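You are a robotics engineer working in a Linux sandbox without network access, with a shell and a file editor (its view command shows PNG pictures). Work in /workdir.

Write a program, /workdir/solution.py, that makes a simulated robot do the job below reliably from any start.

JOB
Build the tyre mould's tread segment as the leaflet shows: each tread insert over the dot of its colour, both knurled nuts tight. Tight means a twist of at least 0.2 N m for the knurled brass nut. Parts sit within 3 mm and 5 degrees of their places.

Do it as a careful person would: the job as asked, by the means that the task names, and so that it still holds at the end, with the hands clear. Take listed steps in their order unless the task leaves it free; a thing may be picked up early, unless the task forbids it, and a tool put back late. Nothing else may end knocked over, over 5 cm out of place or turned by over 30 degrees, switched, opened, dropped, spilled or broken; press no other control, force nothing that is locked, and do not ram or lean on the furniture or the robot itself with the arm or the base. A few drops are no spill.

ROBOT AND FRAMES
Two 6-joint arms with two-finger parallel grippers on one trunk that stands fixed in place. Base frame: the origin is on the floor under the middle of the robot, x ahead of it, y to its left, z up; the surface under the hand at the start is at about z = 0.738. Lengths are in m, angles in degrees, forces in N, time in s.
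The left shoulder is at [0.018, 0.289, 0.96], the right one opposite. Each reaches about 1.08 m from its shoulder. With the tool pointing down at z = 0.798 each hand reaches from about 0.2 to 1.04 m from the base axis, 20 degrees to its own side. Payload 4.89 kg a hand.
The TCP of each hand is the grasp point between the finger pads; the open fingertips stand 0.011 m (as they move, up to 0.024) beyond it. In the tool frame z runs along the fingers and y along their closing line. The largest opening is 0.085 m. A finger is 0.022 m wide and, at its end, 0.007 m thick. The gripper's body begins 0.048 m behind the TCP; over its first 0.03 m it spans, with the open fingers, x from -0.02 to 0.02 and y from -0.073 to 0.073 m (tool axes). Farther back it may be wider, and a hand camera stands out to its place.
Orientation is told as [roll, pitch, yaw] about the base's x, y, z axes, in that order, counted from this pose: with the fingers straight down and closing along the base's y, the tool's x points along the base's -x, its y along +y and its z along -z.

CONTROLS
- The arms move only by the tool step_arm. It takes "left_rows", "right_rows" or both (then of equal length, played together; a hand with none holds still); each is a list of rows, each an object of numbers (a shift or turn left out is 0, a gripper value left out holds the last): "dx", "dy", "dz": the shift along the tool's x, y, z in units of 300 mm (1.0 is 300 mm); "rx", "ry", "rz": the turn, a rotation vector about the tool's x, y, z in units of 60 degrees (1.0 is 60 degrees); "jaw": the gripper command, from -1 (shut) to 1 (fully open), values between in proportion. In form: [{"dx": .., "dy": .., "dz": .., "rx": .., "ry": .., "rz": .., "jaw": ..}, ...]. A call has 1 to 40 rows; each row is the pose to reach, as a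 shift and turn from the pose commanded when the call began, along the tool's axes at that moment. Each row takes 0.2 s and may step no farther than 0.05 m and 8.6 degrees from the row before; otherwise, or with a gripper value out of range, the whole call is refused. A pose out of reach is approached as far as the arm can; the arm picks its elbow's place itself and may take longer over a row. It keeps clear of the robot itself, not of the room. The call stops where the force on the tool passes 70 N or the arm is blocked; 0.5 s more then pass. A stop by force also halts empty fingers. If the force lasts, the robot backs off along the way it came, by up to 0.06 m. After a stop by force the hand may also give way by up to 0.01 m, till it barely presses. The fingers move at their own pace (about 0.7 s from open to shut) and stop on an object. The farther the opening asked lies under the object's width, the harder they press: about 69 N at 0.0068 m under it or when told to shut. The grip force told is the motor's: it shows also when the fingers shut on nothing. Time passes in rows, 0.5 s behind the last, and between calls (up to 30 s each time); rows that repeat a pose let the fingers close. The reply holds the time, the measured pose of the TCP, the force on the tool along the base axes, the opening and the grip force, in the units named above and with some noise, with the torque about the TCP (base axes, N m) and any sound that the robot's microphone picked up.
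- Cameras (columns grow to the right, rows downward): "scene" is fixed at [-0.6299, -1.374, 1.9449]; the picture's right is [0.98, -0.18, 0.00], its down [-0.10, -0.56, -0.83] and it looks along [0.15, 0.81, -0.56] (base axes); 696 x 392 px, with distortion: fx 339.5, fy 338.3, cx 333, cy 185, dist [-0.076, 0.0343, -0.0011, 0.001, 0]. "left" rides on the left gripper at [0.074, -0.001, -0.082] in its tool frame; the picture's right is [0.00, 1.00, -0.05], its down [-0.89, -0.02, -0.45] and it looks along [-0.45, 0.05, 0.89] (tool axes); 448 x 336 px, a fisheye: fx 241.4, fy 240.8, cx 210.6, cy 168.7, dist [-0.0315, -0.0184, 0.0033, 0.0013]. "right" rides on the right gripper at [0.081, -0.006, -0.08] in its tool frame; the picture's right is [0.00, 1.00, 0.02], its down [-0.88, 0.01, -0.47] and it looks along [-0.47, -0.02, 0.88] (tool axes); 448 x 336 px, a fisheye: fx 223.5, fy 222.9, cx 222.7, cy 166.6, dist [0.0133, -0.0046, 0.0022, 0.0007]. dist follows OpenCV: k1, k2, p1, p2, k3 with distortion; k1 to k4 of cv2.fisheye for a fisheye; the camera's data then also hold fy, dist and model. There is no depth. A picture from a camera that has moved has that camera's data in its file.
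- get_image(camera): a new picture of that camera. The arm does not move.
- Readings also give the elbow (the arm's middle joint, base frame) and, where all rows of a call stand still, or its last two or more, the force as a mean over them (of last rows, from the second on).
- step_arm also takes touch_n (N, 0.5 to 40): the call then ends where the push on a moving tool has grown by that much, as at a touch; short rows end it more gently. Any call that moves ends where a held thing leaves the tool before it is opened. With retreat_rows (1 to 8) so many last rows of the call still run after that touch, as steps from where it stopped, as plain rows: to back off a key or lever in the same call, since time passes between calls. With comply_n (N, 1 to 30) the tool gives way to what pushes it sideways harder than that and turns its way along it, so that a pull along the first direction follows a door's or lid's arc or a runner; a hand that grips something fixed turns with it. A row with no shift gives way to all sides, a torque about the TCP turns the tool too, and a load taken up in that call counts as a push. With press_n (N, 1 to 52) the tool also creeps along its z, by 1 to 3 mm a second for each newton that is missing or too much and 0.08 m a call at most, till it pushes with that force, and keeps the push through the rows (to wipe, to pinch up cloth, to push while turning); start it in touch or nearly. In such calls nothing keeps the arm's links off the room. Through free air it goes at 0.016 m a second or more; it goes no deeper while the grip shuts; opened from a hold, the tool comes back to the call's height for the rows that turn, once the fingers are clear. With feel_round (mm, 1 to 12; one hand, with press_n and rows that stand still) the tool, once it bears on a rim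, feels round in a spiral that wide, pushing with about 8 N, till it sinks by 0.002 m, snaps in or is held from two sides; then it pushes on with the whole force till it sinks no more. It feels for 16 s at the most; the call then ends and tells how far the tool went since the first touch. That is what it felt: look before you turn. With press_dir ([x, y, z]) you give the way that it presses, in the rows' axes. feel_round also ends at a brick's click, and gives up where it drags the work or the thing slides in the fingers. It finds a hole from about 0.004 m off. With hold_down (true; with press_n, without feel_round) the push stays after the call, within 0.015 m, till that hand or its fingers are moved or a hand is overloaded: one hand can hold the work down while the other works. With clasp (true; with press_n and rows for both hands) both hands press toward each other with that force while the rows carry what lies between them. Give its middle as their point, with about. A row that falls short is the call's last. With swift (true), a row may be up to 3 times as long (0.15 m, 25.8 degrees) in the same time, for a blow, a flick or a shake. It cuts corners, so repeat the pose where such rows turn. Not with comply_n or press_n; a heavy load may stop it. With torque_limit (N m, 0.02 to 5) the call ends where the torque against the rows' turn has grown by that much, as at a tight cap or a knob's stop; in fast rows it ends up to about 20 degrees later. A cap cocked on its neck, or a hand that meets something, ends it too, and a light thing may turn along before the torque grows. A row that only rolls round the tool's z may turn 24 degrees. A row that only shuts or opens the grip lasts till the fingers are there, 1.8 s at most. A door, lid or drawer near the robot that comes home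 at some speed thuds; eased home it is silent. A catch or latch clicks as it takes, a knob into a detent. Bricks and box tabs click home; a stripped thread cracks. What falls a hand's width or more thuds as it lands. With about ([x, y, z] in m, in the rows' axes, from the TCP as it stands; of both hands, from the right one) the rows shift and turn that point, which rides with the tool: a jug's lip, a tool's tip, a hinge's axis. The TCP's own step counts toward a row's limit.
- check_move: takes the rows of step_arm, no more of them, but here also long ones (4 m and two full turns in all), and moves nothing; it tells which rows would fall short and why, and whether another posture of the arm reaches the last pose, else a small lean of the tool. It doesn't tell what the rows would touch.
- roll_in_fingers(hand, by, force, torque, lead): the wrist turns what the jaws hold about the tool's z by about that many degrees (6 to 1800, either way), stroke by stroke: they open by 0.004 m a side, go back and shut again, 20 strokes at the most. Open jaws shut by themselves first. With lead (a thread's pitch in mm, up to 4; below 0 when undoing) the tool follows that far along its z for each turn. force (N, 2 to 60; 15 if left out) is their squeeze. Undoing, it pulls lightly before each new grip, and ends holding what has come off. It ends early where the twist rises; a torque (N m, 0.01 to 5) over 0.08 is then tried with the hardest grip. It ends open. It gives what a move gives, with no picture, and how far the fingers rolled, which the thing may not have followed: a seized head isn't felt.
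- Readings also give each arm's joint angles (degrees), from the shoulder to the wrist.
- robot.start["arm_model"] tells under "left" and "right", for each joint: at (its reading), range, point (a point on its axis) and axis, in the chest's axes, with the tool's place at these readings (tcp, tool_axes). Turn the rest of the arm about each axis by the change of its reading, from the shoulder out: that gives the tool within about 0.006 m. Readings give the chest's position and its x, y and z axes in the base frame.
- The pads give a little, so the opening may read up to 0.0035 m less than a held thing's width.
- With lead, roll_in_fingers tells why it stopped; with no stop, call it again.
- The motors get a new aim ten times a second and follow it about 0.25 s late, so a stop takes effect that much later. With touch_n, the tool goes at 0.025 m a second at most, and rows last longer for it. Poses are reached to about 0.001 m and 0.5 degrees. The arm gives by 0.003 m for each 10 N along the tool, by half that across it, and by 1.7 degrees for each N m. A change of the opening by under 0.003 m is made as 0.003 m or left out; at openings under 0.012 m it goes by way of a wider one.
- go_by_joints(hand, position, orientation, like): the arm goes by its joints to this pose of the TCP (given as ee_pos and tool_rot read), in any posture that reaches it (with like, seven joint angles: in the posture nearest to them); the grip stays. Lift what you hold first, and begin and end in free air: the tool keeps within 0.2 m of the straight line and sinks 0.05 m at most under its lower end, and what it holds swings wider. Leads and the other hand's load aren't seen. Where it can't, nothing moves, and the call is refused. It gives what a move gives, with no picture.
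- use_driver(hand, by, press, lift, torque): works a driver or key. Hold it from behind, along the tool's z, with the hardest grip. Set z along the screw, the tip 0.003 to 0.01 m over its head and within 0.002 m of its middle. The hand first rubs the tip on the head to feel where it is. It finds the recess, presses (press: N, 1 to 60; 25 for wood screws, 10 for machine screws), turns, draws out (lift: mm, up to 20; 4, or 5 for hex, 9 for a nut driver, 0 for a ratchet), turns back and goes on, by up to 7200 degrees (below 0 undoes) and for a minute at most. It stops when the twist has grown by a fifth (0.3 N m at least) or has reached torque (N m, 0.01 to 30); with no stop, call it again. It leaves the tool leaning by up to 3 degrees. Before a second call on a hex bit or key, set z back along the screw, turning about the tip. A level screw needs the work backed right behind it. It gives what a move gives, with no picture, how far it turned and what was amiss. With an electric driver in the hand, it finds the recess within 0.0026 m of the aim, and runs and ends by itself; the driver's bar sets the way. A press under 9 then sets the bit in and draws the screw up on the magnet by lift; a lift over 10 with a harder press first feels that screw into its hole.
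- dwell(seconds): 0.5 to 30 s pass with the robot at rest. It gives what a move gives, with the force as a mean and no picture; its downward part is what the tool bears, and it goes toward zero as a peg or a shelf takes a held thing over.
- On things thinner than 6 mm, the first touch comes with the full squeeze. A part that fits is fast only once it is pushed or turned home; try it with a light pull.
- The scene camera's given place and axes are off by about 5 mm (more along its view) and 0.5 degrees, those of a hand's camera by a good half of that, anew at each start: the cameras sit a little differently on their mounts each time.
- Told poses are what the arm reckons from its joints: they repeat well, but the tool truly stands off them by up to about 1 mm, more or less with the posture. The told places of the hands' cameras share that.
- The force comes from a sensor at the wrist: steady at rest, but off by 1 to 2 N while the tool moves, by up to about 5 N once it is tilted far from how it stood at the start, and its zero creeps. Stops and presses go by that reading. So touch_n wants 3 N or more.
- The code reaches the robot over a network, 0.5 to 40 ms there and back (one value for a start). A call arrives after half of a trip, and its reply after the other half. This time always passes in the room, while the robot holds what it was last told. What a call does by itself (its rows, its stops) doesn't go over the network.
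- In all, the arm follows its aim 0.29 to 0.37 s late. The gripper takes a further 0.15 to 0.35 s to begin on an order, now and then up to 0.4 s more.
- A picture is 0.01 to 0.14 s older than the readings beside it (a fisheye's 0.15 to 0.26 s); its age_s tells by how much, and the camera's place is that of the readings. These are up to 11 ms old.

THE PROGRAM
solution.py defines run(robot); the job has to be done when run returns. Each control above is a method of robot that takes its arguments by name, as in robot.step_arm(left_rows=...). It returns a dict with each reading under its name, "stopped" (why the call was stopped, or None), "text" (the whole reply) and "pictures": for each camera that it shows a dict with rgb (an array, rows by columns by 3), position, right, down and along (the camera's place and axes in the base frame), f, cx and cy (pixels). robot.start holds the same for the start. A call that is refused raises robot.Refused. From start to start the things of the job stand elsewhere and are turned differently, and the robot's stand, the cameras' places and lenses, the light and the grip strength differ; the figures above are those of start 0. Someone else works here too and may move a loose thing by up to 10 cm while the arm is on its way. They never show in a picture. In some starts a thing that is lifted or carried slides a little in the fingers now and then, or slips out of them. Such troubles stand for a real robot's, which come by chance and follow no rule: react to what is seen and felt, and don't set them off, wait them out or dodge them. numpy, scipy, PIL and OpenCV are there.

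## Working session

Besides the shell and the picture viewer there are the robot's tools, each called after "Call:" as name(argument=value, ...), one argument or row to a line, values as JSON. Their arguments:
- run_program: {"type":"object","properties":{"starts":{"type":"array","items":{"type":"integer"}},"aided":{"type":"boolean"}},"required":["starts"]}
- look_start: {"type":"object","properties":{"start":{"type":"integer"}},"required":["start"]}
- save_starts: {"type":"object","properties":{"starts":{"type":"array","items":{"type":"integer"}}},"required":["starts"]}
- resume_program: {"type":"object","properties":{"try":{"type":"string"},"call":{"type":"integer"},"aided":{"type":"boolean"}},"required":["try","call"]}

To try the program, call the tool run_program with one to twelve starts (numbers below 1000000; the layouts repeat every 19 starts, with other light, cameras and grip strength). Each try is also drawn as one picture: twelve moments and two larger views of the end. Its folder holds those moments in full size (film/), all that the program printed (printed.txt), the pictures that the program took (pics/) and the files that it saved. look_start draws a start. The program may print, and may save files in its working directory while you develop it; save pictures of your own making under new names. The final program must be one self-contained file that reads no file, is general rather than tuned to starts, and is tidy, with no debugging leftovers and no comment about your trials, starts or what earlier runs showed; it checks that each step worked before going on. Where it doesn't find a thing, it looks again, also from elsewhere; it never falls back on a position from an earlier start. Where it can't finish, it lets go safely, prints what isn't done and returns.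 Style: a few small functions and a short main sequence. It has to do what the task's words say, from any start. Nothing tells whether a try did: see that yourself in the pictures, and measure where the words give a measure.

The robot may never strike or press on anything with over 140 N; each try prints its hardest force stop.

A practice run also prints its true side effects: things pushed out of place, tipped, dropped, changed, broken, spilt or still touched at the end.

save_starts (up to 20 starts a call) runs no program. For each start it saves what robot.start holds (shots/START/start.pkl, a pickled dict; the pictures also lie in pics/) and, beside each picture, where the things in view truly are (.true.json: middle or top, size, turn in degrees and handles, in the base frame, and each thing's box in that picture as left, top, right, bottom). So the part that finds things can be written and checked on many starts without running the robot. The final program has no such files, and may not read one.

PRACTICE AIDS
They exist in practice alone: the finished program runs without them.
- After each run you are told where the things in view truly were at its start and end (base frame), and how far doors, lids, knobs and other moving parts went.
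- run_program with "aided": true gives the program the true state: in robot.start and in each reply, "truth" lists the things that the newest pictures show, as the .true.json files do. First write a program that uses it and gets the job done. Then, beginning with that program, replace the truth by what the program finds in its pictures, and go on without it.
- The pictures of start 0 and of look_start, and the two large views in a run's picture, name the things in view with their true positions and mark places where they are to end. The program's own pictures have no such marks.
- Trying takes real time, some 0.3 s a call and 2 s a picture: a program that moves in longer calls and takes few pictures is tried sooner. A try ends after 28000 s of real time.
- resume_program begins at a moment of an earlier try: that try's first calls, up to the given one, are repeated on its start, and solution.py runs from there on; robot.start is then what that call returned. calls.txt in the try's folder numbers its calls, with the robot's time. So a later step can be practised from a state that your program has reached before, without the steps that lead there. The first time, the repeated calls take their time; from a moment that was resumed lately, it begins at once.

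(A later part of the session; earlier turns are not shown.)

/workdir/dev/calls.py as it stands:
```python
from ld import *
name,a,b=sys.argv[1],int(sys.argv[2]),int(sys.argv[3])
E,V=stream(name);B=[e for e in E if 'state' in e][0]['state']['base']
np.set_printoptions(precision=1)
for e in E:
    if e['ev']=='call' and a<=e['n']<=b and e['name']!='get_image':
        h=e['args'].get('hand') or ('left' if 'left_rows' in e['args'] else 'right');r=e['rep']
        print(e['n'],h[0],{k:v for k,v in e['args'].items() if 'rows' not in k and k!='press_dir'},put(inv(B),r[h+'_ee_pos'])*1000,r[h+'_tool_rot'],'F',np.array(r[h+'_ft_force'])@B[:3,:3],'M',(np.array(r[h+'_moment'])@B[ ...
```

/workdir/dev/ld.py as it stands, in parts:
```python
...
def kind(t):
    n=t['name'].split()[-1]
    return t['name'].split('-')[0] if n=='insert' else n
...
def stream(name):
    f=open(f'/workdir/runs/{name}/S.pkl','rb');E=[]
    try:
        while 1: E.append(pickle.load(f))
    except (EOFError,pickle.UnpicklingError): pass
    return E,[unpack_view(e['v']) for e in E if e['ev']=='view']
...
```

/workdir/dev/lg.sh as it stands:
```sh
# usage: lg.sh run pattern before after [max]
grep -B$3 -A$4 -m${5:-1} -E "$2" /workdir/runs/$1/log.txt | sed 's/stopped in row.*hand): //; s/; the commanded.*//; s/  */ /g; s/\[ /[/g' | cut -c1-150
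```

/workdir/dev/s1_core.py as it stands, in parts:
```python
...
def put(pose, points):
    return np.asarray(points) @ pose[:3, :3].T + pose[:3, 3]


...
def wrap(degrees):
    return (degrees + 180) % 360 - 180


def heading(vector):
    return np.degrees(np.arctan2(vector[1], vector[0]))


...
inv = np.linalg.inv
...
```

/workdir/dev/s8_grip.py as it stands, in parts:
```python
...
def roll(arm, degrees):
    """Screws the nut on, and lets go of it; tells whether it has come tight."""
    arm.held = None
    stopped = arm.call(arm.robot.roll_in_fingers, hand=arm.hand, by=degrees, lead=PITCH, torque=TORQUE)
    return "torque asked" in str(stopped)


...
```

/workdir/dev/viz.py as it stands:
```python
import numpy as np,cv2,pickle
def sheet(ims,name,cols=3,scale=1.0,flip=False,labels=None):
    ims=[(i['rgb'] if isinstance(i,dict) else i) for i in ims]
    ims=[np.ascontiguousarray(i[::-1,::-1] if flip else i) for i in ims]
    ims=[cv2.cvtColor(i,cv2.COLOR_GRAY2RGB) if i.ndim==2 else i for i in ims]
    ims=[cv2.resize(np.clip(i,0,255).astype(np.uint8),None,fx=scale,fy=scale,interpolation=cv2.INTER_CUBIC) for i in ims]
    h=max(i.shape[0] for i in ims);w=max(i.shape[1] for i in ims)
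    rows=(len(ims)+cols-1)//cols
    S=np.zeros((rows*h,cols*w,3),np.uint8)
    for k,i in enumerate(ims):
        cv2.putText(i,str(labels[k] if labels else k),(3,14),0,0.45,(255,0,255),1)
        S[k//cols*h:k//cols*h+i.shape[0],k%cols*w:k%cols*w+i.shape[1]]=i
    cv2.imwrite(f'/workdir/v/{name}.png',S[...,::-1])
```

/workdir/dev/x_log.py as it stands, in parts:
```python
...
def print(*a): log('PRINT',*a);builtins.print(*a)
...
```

View /workdir/v/a.png

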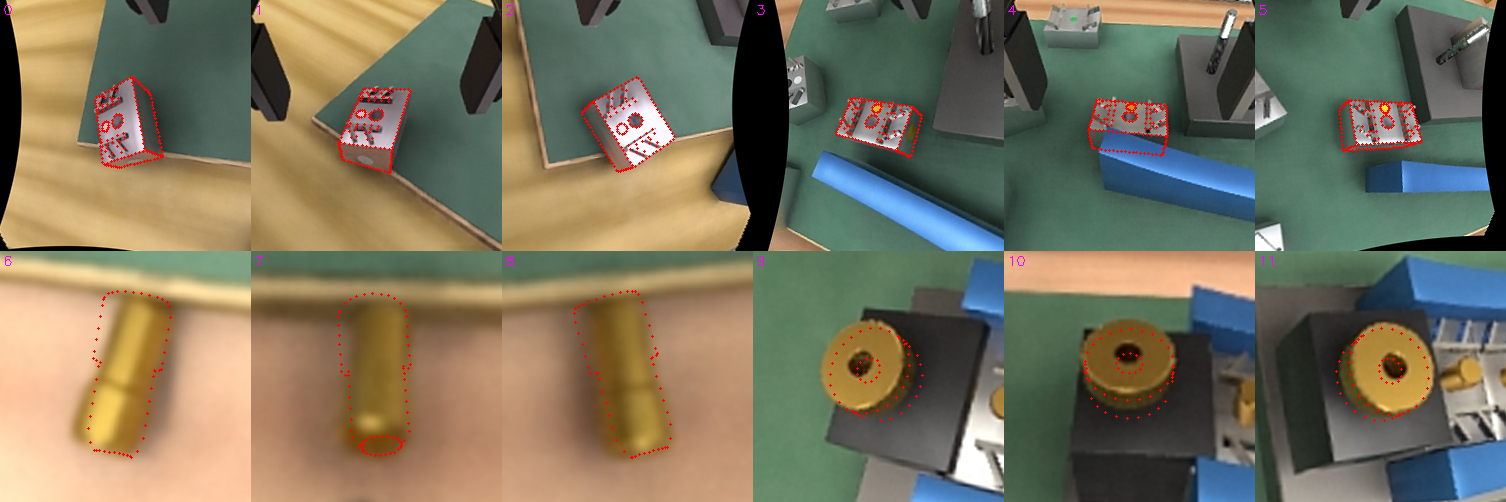

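```bash
cd /workdir/dev
cat > t34.py <<'E'
from ld import *
np.set_printoptions(precision=1)
for name in sys.argv[1:]:
    E,V=stream(name);B=[e for e in E if 'state' in e][0]['state'];k=B['scale'];B=B['base'];C=[e for e in E if e['ev']=='call'];out=[];last=None
    for i,e in enumerate(C):
        if e['name']=='roll_in_fingers':
            h=e['args']['hand'];f=lambda r:(lambda p:p-[np.sign(p[0])*120*k,0,44.6*k])(put(inv(B),r[h+'_ee_pos'])*1000).round().astype(int)
            if C[i-1]['name']!='roll_in_fingers': out.append(f"|{h[0]}{f(C[i-1]['rep'])}")
            out.append(f"{e['rep']['fingers rolled']:.0f}>{f(e['rep'])}")
        for t in e['rep'].get('truth') or []:
            if kind(t)=='carrier':
                c=(tuple((put(inv(B),t['centre'])[:2]*1000).round().astype(int).tolist()),round(wrap(t['yaw']-heading(B[:,0]))))
                if c!=last: out.append(f'C{c}');last=c
    print(name[4:],' '.join(out).replace('  ',' ').replace('[ ','['))
E
python t34.py 013_start{0,2,3,6,7,8,14}; python calls.py 013_start4 515 519; for s in 0 3 14; do bash lg.sh 013_start$s 'slipped' 4 0 2 | grep -v PRINT; done; grep -h SLID ../runs/013*/log.txt | sed 's/array//g; s/  */ /g' | cut -c1-130
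```

```text
start0 C((0, 0), 0) |r[-1 1 34] 600>[-1 1 32] |l[-1 0 33] 1050>[-1 0 30] 646>[-1 1 29] C((0, 1), 0) |r[0 1 34] 600>[0 2 31] |r[0 2 32] 1040>[1 1 28] 672>[0 1 27]
start2 C((0, 0), 0) |r[-1 1 36] 600>[-1 0 35] |l[-1 1 32] 1060>[-1 0 29] 563>[-1 0 28] |r[0 0 34] 600>[0 1 33] |r[0 1 33] 1060>[1 0 31] 563>[0 1 30]
start3 C((0, 1), 0) |r[-1 0 36] 600>[-1 1 34] |l[-1 1 34] 1050>[-1 2 31] 890>[-1 0 30] 80>[-1 0 29] |r[1 0 36] 600>[1 1 35] |r[1 0 34] 1060>[0 1 31] 900>[1 0 30] 61>[0 0 30]
start6 C((-1, 0), 0) C((0, 0), 0) |r[-1 -1 32] 600>[-1 -1 31] |l[-1 0 32] 1060>[-1 0 29] 303>[-1 0 29] |r[1 0 33] 600>[1 0 31] |r[1 -1 30] 1050>[1 0 27] 303>[1 0 27]
start7 C((1, 1), 0) C((0, 1), 0) C((1, 1), 0) |l[-1 0 34] 600>[-1 1 33] C((1, 2), 0) |l[-1 0 32] 1050>[0 1 29] C((1, 1), 0) 412>[-1 1 28] C((6, 5), -2)
start8 C((0, 0), 0) |r[0 1 36] 600>[0 1 34] |l[-1 0 33] 1050>[-1 1 30] 621>[-1 0 30] |r[1 1 35] 600>[1 2 35] |r[1 1 33] 1060>[1 2 31] 611>[1 1 30]
start14 C((0, -1), 0) C((-1, -1), 0) |r[-2 -1 34] 600>[-2 -1 32] C((-1, 0), 0) |l[-1 1 31] 1050>[-1 0 28] 129>[-1 0 28] |l[1 0 33] 600>[1 0 32] |r[0 1 30] 1050>[1 0 27] 134>[0 0 27] C((0, 0), 0)
515 r {} [  94.5 -125.9   86.6] [-0.2, -0.5, 77.1] F [-0.   0.5 -4.2] M [-7. -3.  2.] 0.0171 60.0 
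516 r {} [ 0.  37.7 95.3] [0.2, 0.0, 88.8] F [-0.5  0.1 -3.9] M [-2. -8.  3.] 0.0171 59.4 
518 r {'touch_n': 5} [ 0.  38.2 94.1] [0.2, -0.2, 88.8] F [-0.5  0.4 -2.8] M [ -7. -11.   2.] 0.0171 60.1 row 3 (right hand): the force on the tool changed by as muc
519 r {} [-193.1 -102.6   83.8] [-0.2, -0.3, -0.2] F [-0.2 -0.  -3.5] M [-2. -6.  4.] 0.0171 59.6 
[201 356s] == way white l0w51.5l0 l1w51.5l0 direct
[205 367s] shut 43.5 -> 51.7 F67.8 [0.3 0.5 -0.4] [-0. 0. -0.1 -0. -0. -0. ]
[207 370s] STOP step_arm the held thing left the tool
[207 370s] SOUND ['heard: thud']
[425 752s] == way dowel r2w9.4l0 r26w9.4l0 direct
[428 761s] shut 0.0 -> 9.2 F89.8 [0.3 -0.9 0.4] [0.1 0.1 0. 0. -0. 0. ]
[430 765s] STOP step_arm the held thing left the tool
[430 765s] SOUND ['heard: thud']
--
[620 1143s] revise plate 0.76 -> plate 0.79 3 at [-93. -111. 3.1] T:[0.5 0.2 0.3] y0 t0/0
[620 1143s] == way plate l0w16.9l0 l7w16.9l0 direct
[623 1153s] shut 0.0 -> 16.8 F89.7 [1. -0.7 0.2] [0. 0.1 -0.1 -0. 0. 0. ]
[624 1154s] STOP step_arm the held thing left the tool
[559 970s] revise clamp 0.71 -> clamp 0.73 3 at [106.8 90.8 -0.3] T:[-0.1 0.5 0.1] y-0 t0/0
[559 970s] == way clamp r4w46.1l0 r4w46.1l0 RELOCATE
[562 978s] shut 38.1 -> 46.1 F30.1 [-0.2 -0.4 1.8] [0.1 0.1 -0.2 -0.1 0. -0. ]
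[563 980s] STOP step_arm the held thing left the tool
--
[685 1321s] revise nut 0.67 -> nut 0.72 3 at [306.2 116.8 -23.3] T:[-0.5 1.2 0. ] y0 t25/23
[685 1321s] == way nut r11w27.9l15 r9w27.9l14 RELOCATE
[689 1335s] shut 19.9 -> 28.1 F29.8 [0.9 -1.3 2.2] [-0.7 -0.6 0.6 0.3 0.3 -0.1]
[691 1342s] STOP step_arm the held thing left the tool
[156 285s] hold ('SLID', ([-0.2, 0.1, 5.3]), ([-0. , 0.1, 0.1])) w51.2 T:[ 0.1 -0.1 2.1] y0 t0/0
[584 1084s] hold ('SLID', ([-0.3, 0.1, 2.9]), ([-0. , -1.1, 0. ])) w49.6 T:[-0.6 0.5 2.7] y-0 t2/0
[177 310s] hold ('SLID', ([-0.2, 0.3, 5.3]), ([0. , 0.9, 0. ])) w50.4 T:[ 0.3 -0.5 4.6] y0 t2/0
[202 355s] hold ('SLID', ([-0.6, 0. , 5. ]), ([-0. , -0.4, 0. ])) w50.7 T:[-0.4 0.5 2.4] y0 t1/0
[555 945s] hold ('SLID', ([-0.1, -0. , 3.9]), ([-0. , 0.4, 0. ])) w49.3 T:[-0.6 0.2 1.8] y0 t3/0
[117 217s] hold ('SLID', ([-0.4, -0. , 5.2]), ([-0. , -0.6, 0. ])) w53.3 T:[0.4 0.3 2.3] y-0 t1/0
```

```bash
cd /workdir/dev && cat mk.sh && wc -l s*.py x_log.py && cat s1_core.py s3_base.py
```

```text
cd /workdir/dev; cat s[0-9]*.py $1 > ../solution.py; python -c "import ast;ast.parse(open('../solution.py').read())"; wc -l ../solution.py
  170 s1_core.py
   80 s3_base.py
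  140 s4_shapes.py
   92 s5_fit.py
  161 s6_bench.py
  228 s7_arm.py
  243 s8_grip.py
   77 s9_main.py
   84 x_log.py
 1275 total
"""Builds the tyre mould's tread segment: inserts, pins, dowels, shoulder plates, clamps, nuts."""
import collections
import contextlib
import functools
import itertools

import cv2
import numpy as np
from scipy import ndimage
from scipy.optimize import least_squares
from scipy.spatial.transform import Rotation

MM = 0.001
X, Y, Z = np.eye(3)


# ---------------------------------------------------------------- poses (4 x 4) and pictures

def shift(x=0.0, y=0.0, z=0.0):
    pose = np.eye(4)
    pose[:3, 3] = x, y, z
    return pose


def turn(degrees):
    """The pose that turns by this rotation vector."""
    pose = np.eye(4)
    pose[:3, :3] = cv2.Rodrigues(np.radians(np.asarray(degrees, float)))[0]
    return pose


def turn_of(pose):
    return Rotation.from_matrix(pose[:3, :3]).as_rotvec(degrees=True)


def put(pose, points):
    return np.asarray(points) @ pose[:3, :3].T + pose[:3, 3]


def norm(vectors):
    return np.linalg.norm(vectors, axis=-1)


def unit(vectors):
    return vectors / (norm(vectors)[..., None] + 1e-12)


def wrap(degrees):
    return (degrees + 180) % 360 - 180


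def heading(vector):
    return np.degrees(np.arctan2(vector[1], vector[0]))


def swing(start, end):
    """The shortest rotation vector that takes one direction to another."""
    axis = np.cross(start, end) + 1e-8 * Y
    return unit(axis) * np.degrees(np.arctan2(norm(axis), np.dot(start, end)))


inv = np.linalg.inv
DOWN = turn(180 * Y)


class View:
    """A fisheye picture, with the pose and the opening that the hand had."""

    def __init__(self, picture, tool, opening, frame, mount):
        self.rgb = picture["rgb"].astype(np.float32)
        self.focal = np.array([picture["f"], picture["fy"]])
        self.centre = np.array([picture["cx"], picture["cy"]])
        self.lens = np.append(np.asarray(picture["dist"])[::-1], 1.0)
        self.told = shift(*picture["position"])
        self.told[:3, :3] = np.transpose([picture[axis] for axis in ("right", "down", "along")])
        self.tool, self.opening, self.pose = tool, opening, frame @ self.told @ mount

    def project(self, points):
        local = (points - self.pose[:3, 3]) @ self.pose[:3, :3]
        radius = np.hypot(local[..., 0], local[..., 1]) + 1e-12
        angle = np.arctan2(radius, local[..., 2])
        stretch = angle * np.polyval(self.lens, np.minimum(angle, 1.3) ** 2) / radius
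        return local[..., :2] * stretch[..., None] * self.focal + self.centre

    def clear(self):
        """1 where the picture shows the room, 0 on the gripper and outside the lens."""
        mask = cv2.dilate((self.rgb.max(-1) > 6).astype(np.uint8), np.ones((3, 3)))
        mask[np.hypot(*((np.indices(mask.shape)[::-1].T - self.centre) / self.focal).T) < 0.85] = 1
        return self.blank(mask, [put(self.tool, skin(*block, 10 * MM)) for block in gripper_blocks(self.opening)[:7]])

    def blank(self, mask, clouds):
        """The mask with 0 on and just around these clouds of points."""
        mask = mask.astype(np.float32)
        for points in clouds:
            cv2.fillConvexPoly(mask, cv2.convexHull(self.project(points).round().astype(np.int32)), 0)
        return cv2.erode(mask, np.ones((5, 5)), borderValue=0)

    def vivid(self):
        """The picture smoothed, with its colours weighted over its shading."""
        return cv2.GaussianBlur(2 * self.rgb - self.rgb.mean(-1, keepdims=True), (0, 0), 0.7)

    def faint(self):
        """The change of colour from pixel to pixel that begins to count as an edge."""
        return 3 + 0.06 * cv2.GaussianBlur(self.rgb.mean(-1), (0, 0), 4)

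    def edges(self):
        """For each pixel, its edge's strength (0 to 1) times the cosine and sine of twice its direction."""
        down, right = np.gradient(self.vivid, axis=(0, 1))
        xx, yy, xy = ((a * b).sum(-1) for a, b in ((right, right), (down, down), (right, down)))
        return np.dstack([xx - yy, 2 * xy]) * (self.clear / (xx + yy + self.faint ** 2))[..., None]

    def wide_edges(self):
        return cv2.GaussianBlur(self.edges, (0, 0), 1.3)

    def odd(self):
        """How unlike both the wooden top and the green felt each pixel is (0 to 1)."""
        logs = np.log(cv2.GaussianBlur(self.rgb, (0, 0), 0.8) + 15)
        r, g, b = logs[self.clear > 0].T
        logs = 4.5 * logs - 3.5 * logs.mean(-1, keepdims=True)
        grounds = [logs[self.clear > 0][shown] for shown in ((r > g) & (r > b + 0.2), (g > r + 0.1) & (g > b - 0.1))]
        unlike = np.min([norm(logs - np.median(ground, 0)) for ground in grounds if len(ground)] + [0 * self.clear + 9], 0)
        return unlike ** 2 / (unlike ** 2 + 0.7 ** 2)


def sample(image, pixels):
    """The image's values at these places (any shape, last axis: column, row); 0 outside."""
    if not pixels.size:
        return np.zeros(pixels.shape[:-1] + image.shape[2:])
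    grid = pixels.astype(np.float32).reshape(-1, pixels.shape[-2], 2)
    return cv2.remap(image, grid, None, cv2.INTER_LINEAR).reshape(pixels.shape[:-1] + image.shape[2:])


def plane(pose, half_x, half_y, step):
    """A grid of points in the pose's xy plane."""
    x, y = np.meshgrid(*(np.arange(-round(half / step), round(half / step) + 1) * step for half in (half_x, half_y)))
    return put(pose, np.stack([x, y, 0 * x], -1))


def skin(low, high, step):
    """Points on the faces of a box."""
    axes = [np.linspace(a, b, int(abs(b - a) / step) + 2) for a, b in zip(low, high)]
    points = np.stack(np.meshgrid(*axes), -1).reshape(-1, 3)
    return points[((points == low) | (points == high)).any(1)]


def fingertip(opening):
    """How far the fingertips stand beyond the TCP: the fingers swing on links."""
    return np.sqrt((57.5 * MM) ** 2 - (opening / 2 - 5.7 * MM) ** 2) - 33.3 * MM


def gripper_blocks(opening):
    """Boxes, in the tool's frame, round the fingers, the palm, the body and the camera."""
    pad, tip = opening / 2 / MM, fingertip(opening) / MM
    finger = [((-11, pad, tip - 14), (11, pad + 7.5, tip)), ((-11, pad, tip - 38), (11, pad + 13, tip - 14)),
              ((-19.5, min(pad, 20), -70), (19.5, pad + 31, tip - 38))]
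    palm = [((-30, -62, -105), (30, 62, -68)), ((-45, -62, -260), (45, 62, -105)), ((45, -28, -130), (110, 28, -70))]
    return np.concatenate([finger, np.multiply(finger, [1, -1, 1]), palm]) * MM


@functools.lru_cache(maxsize=64)
def gripper_cloud(opening):
    return np.vstack([skin(low, high, norm(high - low) / 8) for low, high in gripper_blocks(opening)])


# ---------------------------------------------------------------- the base plate

DOTS = {"red": -77.2, "yellow": -39.6, "green": 0.0, "blue": 41.6, "white": 79.2}


def tint(rgb, colour):
    """How strongly each pixel shows a dot's colour."""
    r, g, b = np.moveaxis(rgb, -1, 0)
    return {"red": lambda: r - np.maximum(g, b), "yellow": lambda: np.minimum(r, g) - b,
            "green": lambda: g - np.maximum(r, b), "blue": lambda: b - np.maximum(r, g),
            "white": lambda: rgb.min(-1), "grey": lambda: 0.55 - np.ptp(rgb, axis=-1)}[colour]()


def spots(image, radius):
    """How much each round spot of this radius stands out from all that lies around it."""
    blurred = cv2.GaussianBlur(image, (0, 0), radius / 2)
    size = 2 * round(1.7 * radius) + 1
    ring = cv2.circle(np.zeros((size, size), np.uint8), (size // 2, size // 2), size // 2, 1)
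    return blurred - cv2.dilate(blurred, ring)


def spot_base(view, height):
    """The base plate's rough pose from its row of dots, and how plainly the faintest dot shows."""
    step = 1.5 * MM
    grid = plane(shift(*view.pose[:2, 3], height), 0.45, 0.45, step)
    top = sample(view.rgb, view.project(grid))
    found = {colour: cv2.dilate(spots(tint(top, colour), 4), np.ones((5, 5))) for colour in DOTS}
    greens = np.argwhere(found["green"] > 8)[:, ::-1]
    best = (0, None)
    for yaw, scale in itertools.product(range(0, 360, 2), (0.88, 0.92, 0.96, 1.0, 1.04)) if len(greens) else ():
        along = turn(yaw * Z)[:2, 0] * scale * MM / step
        shown = np.array([sample(found[colour], greens + x * along) for colour, x in DOTS.items()])
        score = shown.min(0) + 0.01 * shown.mean(0)
        column, row = greens[score.argmax()]
        best = max(best, (score.max(), shift(*grid[row, column]) @ turn(yaw * Z)), key=lambda b: b[0])
    return best


def dot_pose(base, colour, scale):
    return base @ shift(DOTS[colour] * MM * scale, -2 * MM * scale)


def dot_pixel(view, pose, colour, radius, within):
    """Where the picture shows the middle of a dot that lies near this pose; None if it shows none."""
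    step = radius / 16
    pixels = view.project(plane(pose, within + radius, within + radius, step))
    image = tint(sample(view.rgb, pixels), colour)
    found = spots(image, 16)[16:-16, 16:-16]
    row, column = np.add(np.unravel_index(found.argmax(), found.shape), 16)
    apart = np.hypot(*(np.indices(image.shape) - np.array([row, column])[:, None, None]))
    inside, outside = np.median(image[apart < 10]), np.median(image[abs(apart - 24) < 2])
    weight = np.clip(2 * (image - outside) / (inside - outside + 1e-6) - 0.5, 0, 1) * (apart < 24)
    if found.max() < 8 or not 0.75 < weight.sum() / (np.pi * 16 ** 2) < 1.3:
        return None
    return sample(pixels.astype(np.float32), np.array([ndimage.center_of_mass(weight)[::-1]]))[0].astype(float)


def calibrate(views, base):
    """The camera's true seat on the hand, the base plate's pose and the parts' scale, from the dots."""
    def unpack(p):
        return shift(*p[:3] * MM) @ turn(p[3:6]), base @ shift(*p[6:9] * MM) @ turn(p[9] * Z), 0.965 + p[10] / 100

    def errors(p):
        mount, pose, scale = unpack(p)
        for view in views:
            view.pose = view.told @ mount
        misses = [view.project(dot_pose(pose, colour, scale)[:3, 3]) - pixel for view, colour, pixel in seen]
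        return np.hstack(misses + [0.05 * p[:6] / [3, 3, 3, 0.3, 0.3, 0.3]])

    values = np.zeros(11)
    for within in (25 * MM, 8 * MM):
        _, pose, scale = unpack(values)
        seen = [(view, colour, dot_pixel(view, dot_pose(pose, colour, scale), colour, 6 * MM * scale, within))
                for view in views for colour in DOTS]
        seen = [sight for sight in seen if sight[2] is not None]
        result = least_squares(errors, values, loss="soft_l1", f_scale=0.2)
        values = result.x
    return unpack(values)
```

```bash
cd /workdir/dev && cat s4_shapes.py s5_fit.py s6_bench.py
```

```text
# ---------------------------------------------------------------- the parts' shapes (mm, before scaling)

class Shape:
    """A solid made of an outline (x, z): drawn out along y to a width or, without one, spun about z."""
    FAR = 30.0

    def __init__(self, outline, width=None, marks=(), spacing=3.0):
        outline = np.array(outline, float)
        self.width, self.corner, self.cell = width, outline.min(0) - self.FAR, max(0.5, spacing / 10)
        self.low, self.high = (np.array([x, side * (width or 2 * outline[:, 0].max()) / 2, z])
                               for side, (x, z) in ((-1, outline.min(0)), (1, outline.max(0))))
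        self.middle, self.extent = (self.low + self.high) / 2, self.high - self.low
        inside = np.zeros(((np.ptp(outline, axis=0)[::-1] + 2 * self.FAR) / self.cell).astype(int), np.uint8)
        cv2.fillPoly(inside, [((outline - self.corner) / self.cell).round().astype(np.int32)], 1)
        depth = ndimage.distance_transform_edt(inside) - inside - ndimage.distance_transform_edt(1 - inside)
        self.nearness = np.maximum(depth * self.cell + self.FAR, 0).astype(np.float32)
        edges = [*self.trace(np.insert(outline, 1, 0, 1), spacing), *marks]
        self.points, self.tangents, self.faces, self.others, sharp = np.array(edges).transpose(1, 0, 2)
        self.sharp = sharp.any(1)

    def trace(self, corners, spacing):
        """Pieces of the edges: middle, span, the normals of the two faces and whether the edge is sharp."""
        for before, start, end in zip(np.roll(corners, 1, 0), corners, np.roll(corners, -1, 0)):
            face, last = np.cross(Y, unit(end - start)), np.cross(Y, unit(start - before))
            line = pieces(start, end, spacing)
            if self.width:
                yield from ((p + side * self.width / 2, span, face, side, Z) for p, span in line for side in (Y, -Y))
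                across = pieces(start - self.width / 2 * Y, start + self.width / 2 * Y, spacing)
                yield from ((p, span, face, last, Z) for p, span in across if face @ last < 0.9)
            elif start[0] > 0:
                sharp = max(abs(face[2]), abs(last[2])) > 0.99 and np.cross(last, face)[1] < 0
                for spin in (turn(a * Z)[:3, :3] for a in range(0, 360, 15)):
                    yield spin @ start, spin @ Y * start[0] * np.radians(15), spin @ face, spin @ last, Z * sharp
                for a, (p, span) in itertools.product(range(0, 360, 20), line if end[0] > 0 else ()):
                    left, spin, right = (turn((a + b) * Z)[:3, :3] for b in (-10, 0, 10))
                    yield spin @ p, spin @ span, left @ face, right @ face, 0 * Z

    def distance(self, points):
        x, y, z = np.moveaxis(points, -1, 0)
        flat = np.stack([x if self.width else np.hypot(x, y), z], -1)
        gap = self.FAR - sample(self.nearness, (flat - self.corner) / self.cell)
        return np.maximum(gap, abs(y) - self.width / 2) if self.width else gap


def pieces(start, end, spacing):
    count = round(norm(end - start) / spacing)
    return [(start + (end - start) * (i + 0.5) / count, (end - start) / count) for i in range(count)]


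def ring(centre, radius, normal=Z):
    """The edge of a hole or a dot."""
    spins = [(turn(swing(Z, normal)) @ turn(a * Z))[:3, :3] * radius for a in range(0, 360, 30)]
    return [(centre + spin @ X, spin @ Y * np.radians(30), normal, normal, Z) for spin in spins]


def spun(*half, **options):
    return Shape(list(half) + [(-r, z) for r, z in half[::-1]], **options)


def slab(length, width, height):
    return Shape([(-length / 2, -height), (length / 2, -height), (length / 2, 0), (-length / 2, 0)], width, spacing=10)


def tread(x):
    """The height of the tread's curved floor over the carrier."""
    return 20.1 + x ** 2 / 625


def insert_shape(colour, length, ribs_from, ribs_to):
    def on_top(x, y=0, above=0.5):
        return np.array([x, y, tread(DOTS[colour] + x) + above])

    normal = unit(np.cross(on_top(1) - on_top(-1), Y))
    marks = ring(on_top(DOT_SHIFTS[colour]), 3.7, normal) + ring(on_top(0), 5.1, normal) * (colour != "green")
    ribs = [((ribs_from, 13.3), (ribs_to, 13.3))] + [((x, 16), (x + 6.5, 25)) for x in (ribs_from + 4.5, ribs_to - 10)]
    for side, rib in itertools.product((-1, 1), ribs):
        start, end = (on_top(x, side * y, 3) for x, y in rib)
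        marks += [(point + flank * np.cross(Z, unit(span)), span / 2, normal, normal, Z)
                  for point, span in pieces(start, end, 5) for flank in (-1.6, 1.6)]
    marks += ring(14 * Y, 3.2, -Z) + ring(-18 * Y, 3.2, -Z)
    top = [on_top(x, 0, 0)[::2] for x in np.linspace(length / 2, -length / 2, 5)]
    return Shape([(-length / 2, 0), (length / 2, 0)] + top, 54, marks)


DOT_SHIFTS = {"red": 12, "yellow": 10.5, "green": 0, "blue": 10.5, "white": -11.8}
SHAPES = {
    "red": insert_shape("red", 42, -10.5, 20),
    "yellow": insert_shape("yellow", 32, -15, 15),
    "green": insert_shape("green", 46, -22, 22),
    "blue": insert_shape("blue", 36, -17, 17),
    "white": insert_shape("white", 38, -18, 8),
    "pin": spun((3.3, 0), (4.8, 2.5), (4.8, 15.4), (6, 15.8), (6, 26), (5.5, 27), spacing=2),
    "dowel": spun((3.5, 0), (5, 2.5), (5, 25.5), (3.5, 28), spacing=2),
    "plate": Shape([(-98, 0), (98, 0)] + [(x, 33.2 + x * x / 586) for x in np.linspace(98, -98, 13)], 18, spacing=5),
    "clamp": Shape([(-20, 0), (19.5, 0), (19.5, 44.4), (-28.5, 44.4), (-28.5, 37), (-20, 32)], 52,
                   ring(44.4 * Z, 4.4) + ring(0 * Z, 4.4, -Z)),
    "nut": spun((9, 0), (9, 4), (14.5, 4), (14.5, 14.7), marks=ring(14.7 * Z, 4.2) + ring(0 * Z, 4.2, -Z)),
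    "carrier": slab(290, 110, 22), "stud": spun((4, 0), (4, 54)), "rack": slab(156, 70, 16),
    "board": slab(720, 270, 12), "table": slab(2000, 2000, 10),
    "leaflet": Shape([(0, 0), (193, 0), (175, 265)], 420, spacing=15)}
COLOURS = {**{colour: colour for colour in DOTS}, "white": "grey", "dowel": "grey", "clamp": "grey",
           "pin": "yellow", "nut": "yellow", "plate": "blue"}


class Part:
    """A shape at a pose, at the kit's scale."""

    def __init__(self, kind, pose, scale):
        self.kind, self.pose, self.scale, self.shape, self.size = kind, pose, scale, SHAPES[kind], scale * MM
        self.middle, self.score = put(pose, self.shape.middle * self.size), 0.0

    def at(self, pose):
        return Part(self.kind, pose, self.scale)

    @property
    def points(self):
        return put(self.pose, self.shape.points * self.size)

    def likes(self, step=15):
        """The part in the poses that look the same."""
        spins = (0, 180) if self.kind == "plate" else (0,) if self.shape.width else range(0, 360, step)
        return [self.at(self.pose @ turn(spin * Z)) for spin in spins]

    def distance(self, points):
        return self.shape.distance(put(inv(self.pose), points) / self.size) * self.size

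    def outline(self, view, screens=()):
        """Points on the edges that face the camera and are not behind the screens, and their tangents."""
        shape, camera = self.shape, view.pose[:3, 3]
        sight = unit(put(inv(self.pose), camera) - shape.points * self.size)
        one, two = (shape.faces * sight).sum(1), (shape.others * sight).sum(1)
        shown = np.where(shape.sharp, np.maximum(one, two) > 0.1, one * two < 0)
        points, tangents = self.points[shown], shape.tangents[shown] @ self.pose[:3, :3].T
        if not screens:
            return points, tangents
        rays = points + unit(camera - points) * np.array([1, 2.5, 5, 8, 12, 17, 23, 30, 38, 48])[:, None, None] * MM
        free = np.all([part.distance(rays).min(0) > -0.4 * MM for part in screens], 0)
        return points[free], tangents[free]


# ---------------------------------------------------------------- matching shapes to pictures

def traced(view, points, tangents):
    """Where pieces of edges fall in the picture, their normals there and their lengths."""
    pixels = view.project(points)
    spans = view.project(points + 0.1 * MM * tangents) - pixels
    return pixels, unit(spans)[..., ::-1] * [1, -1], 10 * norm(spans)


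def agreement(edges, pixels, normals):
    """How well the picture's edges follow each of these pieces (-1 to 1)."""
    (c, s), found = normals.T.astype(np.float32), sample(edges, pixels)
    return found[..., 0] * (c * c - s * s) + found[..., 1] * (2 * c * s)


def slide(part, views, shifts):
    """The part at that one of the shifts where its edges agree best with the pictures."""
    total, length = np.zeros(len(shifts)), 20
    for view in views:
        points, tangents = part.outline(view)
        points, tangents = (a[::len(points) // 110 + 1] for a in (points, tangents))
        pixels, normals, lengths = traced(view, points, tangents)
        slopes = (view.project(points + MM * np.eye(3)[:, None]) - pixels) / MM
        moved = pixels.astype(np.float32) + np.tensordot(shifts.astype(np.float32), slopes.astype(np.float32), 1)
        total, length = total + agreement(view.wide_edges, moved, normals) @ lengths, length + lengths.sum()
    best = part.at(shift(*shifts[total.argmax()]) @ part.pose)
    best.score = total.max() / length
    return best


def colour_miss(part, views):
    """How much the pictures lack the colour of the part's top, or of its dot (0 to 1)."""
    mark = part.middle + Z * (part.points[:, 2].max() - part.middle[2]) * (0.3 if part.kind == "plate" else 0.9)
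    mark = mark + part.pose[:3, 1] * 9 * MM * (part.kind in ("nut", "clamp"))
    if part.kind in DOTS:
        x = DOT_SHIFTS[part.kind]
        mark = put(part.pose, np.array([x, 0, tread(DOTS[part.kind] + x)]) * part.size)
        views = [view for view in views if unit(view.pose[:3, 3] - mark) @ part.pose[:3, 2] > 0.25]
    spots = [(view, view.project(mark + 1.5 * MM * np.array([X, Y, -X, -Y]))) for view in views]
    colours = [c for view, pixels in spots for c in sample(view.rgb, pixels)[sample(view.clear, pixels) > 0.5]]
    if not colours:
        return 0.6
    colour = np.average(np.log(np.add(colours, 10)), 0, np.clip(255 - np.min(colours, 1), 1, 80))
    return np.clip(1 - tint(colour, COLOURS[part.kind]) / 0.3, 0, 1)


def likeness(part, views, others=()):
    """How well the pictures show the part: up to 1 for edges in all directions, less where its colour is missing."""
    shown, sought = np.zeros((2, 2)), 10 * np.eye(2)
    for view in views:
        pixels, normals, lengths = traced(view, *part.outline(view, [part, *others]))
        across = unit(normals @ view.pose[:2, :2].T)
        shown += across.T * lengths * agreement(view.edges, pixels, normals) @ across
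        sought += across.T * lengths * sample(view.clear, pixels) @ across
    weakest = np.linalg.eigvals(inv(sought) @ shown).real.min()
    return 0.6 * shown.trace() / sought.trace() + 0.4 * weakest - 0.2 * colour_miss(part, views)


def edge_misses(part, view, others, within):
    """For each piece of edge: the way to the picture's edge (px), its trust and how a move of the part changes it."""
    points, tangents = part.outline(view, [part, *others])
    if not len(points):
        return np.zeros((0, 8))
    pixels, normals, lengths = traced(view, points, tangents)
    steps = np.arange(-within - 0.5, within + 0.6, 0.25)
    lines, steps = pixels[:, None] + steps[:, None] * normals[:, None], steps[2:-2]
    colours = sum(sample(view.vivid, lines + a * normals[:, None, ::-1] * [1, -1]) for a in (-1, 0, 1)) / 3
    change = norm(colours[:, 4:] - colours[:, :-4]) / (sample(view.faint, pixels)[:, None] + 1e-3)
    peaks = (change == ndimage.maximum_filter1d(change, 7, axis=1)) & (abs(steps) < within)
    trust = peaks * sample(view.clear, lines[:, 2:-2]) * change ** 2 / (1 + change ** 2)
    best = np.arange(len(points)), (trust * change ** 0.5 * np.exp(-(steps / within) ** 2)).argmax(1)
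    crest = np.maximum(change - 0.8 * change[best][:, None], 0) * (abs(steps - steps[best[1], None]) < 1.1)
    slopes = 10 * ((view.project(points + 0.1 * MM * np.eye(3)[:, None]) - pixels) * normals).sum(-1).T
    turns = np.cross((points - part.middle) / MM, slopes) * np.radians(1)
    return np.column_stack([crest @ steps / (crest.sum(1) + 1e-9), trust[best] * lengths / 3, slopes, turns])


def fit(part, views, freedom, axes=np.eye(3), others=(), reaches=(4, 3, 3, 2, 2)):
    """The part moved onto the pictures' edges. freedom: its likely shifts (mm) and turns (degrees) on the axes."""
    basis, moved = np.kron(np.eye(2), axes) * freedom, np.zeros(6)
    for within in reaches:
        rows = np.vstack([edge_misses(part, view, others, within) for view in views])
        misses, trust, slopes, step = rows[:, 0], rows[:, 1], rows[:, 2:] @ basis, np.zeros(6)
        for tolerance in np.geomspace(within, 0.25 * within, 6):
            weighted = slopes.T * trust / (1 + ((misses - slopes @ step) / tolerance) ** 2) ** 2
            step = np.linalg.solve(weighted @ slopes + np.eye(6), weighted @ misses - moved)
        moved, step = moved + step, basis @ step
        part = part.at(shift(*part.middle + step[:3] * MM) @ turn(step[3:]) @ shift(*-part.middle) @ part.pose)
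    part.score = likeness(part, views, others)
    return part


# ---------------------------------------------------------------- what lies on the bench

FAMILIES = {("plate",): (196, 20, 20), (*DOTS, "clamp"): (56, 44, 15), ("nut",): (26, 24, 8), ("pin", "dowel"): (14, 10, 8)}
SURE, LIKELY, FAINT = 0.4, 0.25, 0.2


def family_of(kind):
    return next(family for family in FAMILIES if kind in family)


def overlay(views, images, points, known=()):
    """What the images show at these points, where no known part hides them; the nearest cameras count most."""
    total, count = 0.06, 0.2
    for view, image in zip(views, images):
        pixels, clear = view.project(points), view.blank(view.clear, [part.points for part in known])
        weight = sample(clear, pixels) * (0.3 / norm(points - view.pose[:3, 3])) ** 4
        total, count = total + weight * sample(image, pixels), count + weight
    return (total / count).astype(np.float32)


def mean_over(image, length, width, yaw, aside=0):
    """At each pixel, the image's mean over a turned rectangle of this size (pixels)."""
    reach = np.hypot(length, width) / 2 + 2
    x, y, _ = np.moveaxis(plane(turn(-yaw * Z), reach, reach, 1), -1, 0)
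    kernel = np.clip(length / 2 + 0.5 - abs(x), 0, 1) * np.clip(width / 2 + 0.5 - abs(y - aside), 0, 1)
    return cv2.filter2D(image, -1, kernel / kernel.sum())


def blobs(image, length, width):
    """The rows and columns of bright patches of about this size, the plainest first."""
    bright = np.max([mean_over(image, length, width, yaw)
                     - 0.9 * np.maximum(mean_over(image, length + 16, width, yaw), mean_over(image, length, width + 16, yaw))
                     for yaw in np.arange(0, 180, min(15, 360 / length))], 0)
    peaks = np.argwhere((bright == ndimage.maximum_filter(bright, int(width) | 1)) & (bright > 0.04))
    return tuple(peaks[np.argsort(-bright[tuple(peaks.T)])].T)


def rest_poses(kind, size, toppled):
    """The poses in which a part can rest on a plane, with its middle over the origin."""
    shape = SHAPES[kind]
    tips = [90 * Y] + [180 * Y] * (kind != "dowel") + [-90 * Y, 90 * X, -90 * X] * bool(shape.width) if toppled else [0 * Y]
    for tip in map(turn, tips):
        extent = abs(tip[:3, :3]) @ shape.extent
        count = round(0.6 * norm(extent[:2])) + 4 if shape.width or abs(tip[2, 2]) < 0.5 else 1
        for yaw in np.arange(count) * 360 / count:
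            yield shift(z=extent[2] / 2 * size) @ turn(yaw * Z) @ tip @ shift(*-shape.middle * size)


class Bench:
    """The fixed things, the parts that are in place and the loose ones, as the pictures have shown them."""
    STEP = 2 * MM

    def __init__(self, base, scale):
        self.base, self.scale, self.size = base, scale, scale * MM
        places = [("table", 0, 0, -34), ("board", 0, -25, -22), ("carrier", 0, 0, 0), ("rack", 270, -25, -6),
                  ("stud", -120, 0, 0), ("stud", 120, 0, 0)]
        self.table, self.board, *self.fixed = (Part(kind, base @ shift(*np.multiply(place, self.size)), scale)
                                               for kind, *place in places)
        self.placed, self.loose, self.tried, self.spins = [], [], [], itertools.cycle((0, 35, -35))
        self.grid = plane(self.table.pose @ shift(0.015, 0.04), 0.52, 0.29, self.STEP)

    def near(self, point, within=0.06):
        return [part for part in self.fixed + self.placed + self.loose if norm(part.points - point).min() < within]

    def gaps(self, points, but=None):
        """How far these points stay from each thing that is anywhere near."""
        middle, things = points.mean(0), [self.table, self.board, *self.fixed, *self.placed, *self.loose]
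        reach = norm(points - middle).max() + 0.03
        return np.array([part.distance(points).min() for part in things if part is not but
                         and norm(part.middle - middle) < reach + norm(part.shape.extent) / 2 * part.size])

    def ground(self, points):
        """The points moved onto the table, the board, the carrier or the rack."""
        height = np.full(points.shape[:-1], self.table.pose[2, 3])
        for part in (self.board, *self.fixed[:2]):
            over = (abs(put(inv(part.pose), points)) < part.shape.high * self.size)[..., :2].all(-1)
            height = np.where(over, part.pose[2, 3], height)
        return points + (height - points[..., 2])[..., None] * Z

    def find_leaflet(self, views):
        """The leaflet's stand, from the line where its pale sheet meets the table."""
        pale = overlay(views, [(v.rgb[..., 2] + 9) / (v.rgb.max(-1) + 9) for v in views], self.grid)
        behind = put(inv(self.base), self.grid)[..., 1] > 125 * self.size
        steps = {yaw: (mean_over(pale, 210, 2, yaw, 1.5) - mean_over(pale, 210, 2, yaw, -1.5)) * behind
                 for yaw in np.arange(-30, 30.1, 1.0)}
        yaw = max(steps, key=lambda yaw: steps[yaw].max())
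        foot = self.grid.reshape(-1, 3)[steps[yaw].argmax()]
        return Part("leaflet", shift(*foot) @ turn((heading(self.base[:, 1]) + yaw) * Z), 1.0)

    def supports(self, point, length):
        """The planes that a part here may rest on; at the board's edge it may lean from there to the table."""
        yield shift(*self.ground(point))
        local, step = put(inv(self.board.pose), point), self.board.shape.extent[2] * self.size
        beyond = abs(local[:2]) - self.board.shape.high[:2] * self.size
        for axis in np.flatnonzero((beyond > -0.3 * length) & (beyond.max() < 0.6 * length)):
            slope = step / max(beyond[axis] + 0.45 * length, 1.8 * step)
            normal = Z + slope * np.sign(local[axis]) * self.board.pose[:3, axis]
            yield shift(*point[:2], self.board.pose[2, 3] - slope * beyond[axis]) @ turn(swing(Z, normal))
        if abs(beyond.max()) < 0.4 * length:
            yield shift(*self.ground(point) + np.sign(beyond.max()) * step * Z)

    def settle(self, part, support, views, others):
        """The part fitted to the pictures; it scores less where it floats, sinks into something or has toppled."""
        slack = 1 if support[2, 2] > 0.999 and abs(part.pose[2, 2]) > 0.9 else 6
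        part = fit(part, views, [2, 2, 0.3 * slack, 0.4 * slack, 0.4 * slack, 3], support[:3, :3], others)
        gap = min(other.distance(part.points).min() for other in (self.table, self.board, *others))
        part.score -= 0.03 * max(abs(gap) / MM - 2, 0) + 0.02 * (1 - part.pose[2, 2])
        return part

    def identify(self, point, kinds, views, within):
        """The part of one of these kinds, near this point, that the pictures show best."""
        views = sorted((v for v in views if sample(v.clear, v.project(point[None]))[0] > 0.5),
                       key=lambda v: norm(v.pose[:3, 3] - point))[:6]
        shifts = plane(np.eye(4), within, within, 2.2 * MM).reshape(-1, 3)
        shifts, others, found = shifts[norm(shifts) < within], self.near(point), [Part(kinds[0], shift(*point), 1)]
        for toppled in (False, True) if views else ():
            for kind in kinds:
                for support in self.supports(point, SHAPES[kind].extent.max() * self.size):
                    tries = [slide(Part(kind, support @ pose, self.scale), views[:3], shifts @ support[:3, :3].T)
                             for pose in rest_poses(kind, self.size, toppled)]
                    found += [self.settle(part, support, views, others) for part in best_first(tries)[:3]]
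            if best_first(found)[0].score > SURE and SHAPES[kinds[0]].width:
                break
        return best_first(found)[0]

    def find_parts(self, views, missing):
        """Searches the pictures for the missing parts, the large ones first."""
        ground, self.loose = self.ground(self.grid), []
        for family, (length, width, height) in FAMILIES.items():
            wanted, points = [kind for kind in missing if kind in family], ground + height * MM * Z
            odd = overlay(views, [view.odd for view in views], points, self.fixed + self.placed + self.loose)
            for point in points[blobs(odd, length * MM / self.STEP, width * MM / self.STEP)][:len(wanted) + 12 + 20 * (length < 20)]:
                if sum(part.kind in family and part.score - self.doubt(part) > SURE for part in self.loose) >= len(wanted):
                    break
                if all(part.distance(point[None]) > 2 * MM for part in self.fixed + self.placed + self.loose):
                    part = self.identify(point, sorted(set(wanted)), views, (0.5 * width + 5) * MM)
                    if LIKELY / 2 < part.score:
                        part = best_first([part, self.identify(part.middle, [part.kind], views, 8 * MM)])[0]
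                    self.loose += [part] * bool(part.score > LIKELY)
            surplus = best_first(part for part in self.loose if part.kind in family)[len(wanted) + 2 * (length < 20):]
            self.loose = [part for part in self.loose if part not in surplus]

    def revise(self, guess, views, missing):
        """The part that closer pictures show in place of the guess; its neighbours are brought up to date too."""
        self.loose = [part for part in self.loose if norm(part.middle - guess.middle) > 9 * MM] + [guess]
        for old in [part for part in self.near(guess.middle) if part in self.loose]:
            self.loose.remove(old)
            kinds = [kind for kind in family_of(old.kind) if kind == old.kind or kind in missing and old is guess]
            new = self.identify(old.middle, kinds, views, 9 * MM)
            self.loose += [new] if new.score > FAINT else [old] * (old is not guess)
        return new

    def doubt(self, part):
        """Grows with each try at the place where this part seems to lie."""
        return 0.2 * sum(norm(part.middle - point) < 0.015 for point in self.tried) + 0.1 * (abs(part.pose[2, 2]) < 0.7)


def best_first(parts):
    return sorted(parts, key=lambda part: -part.score)
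```

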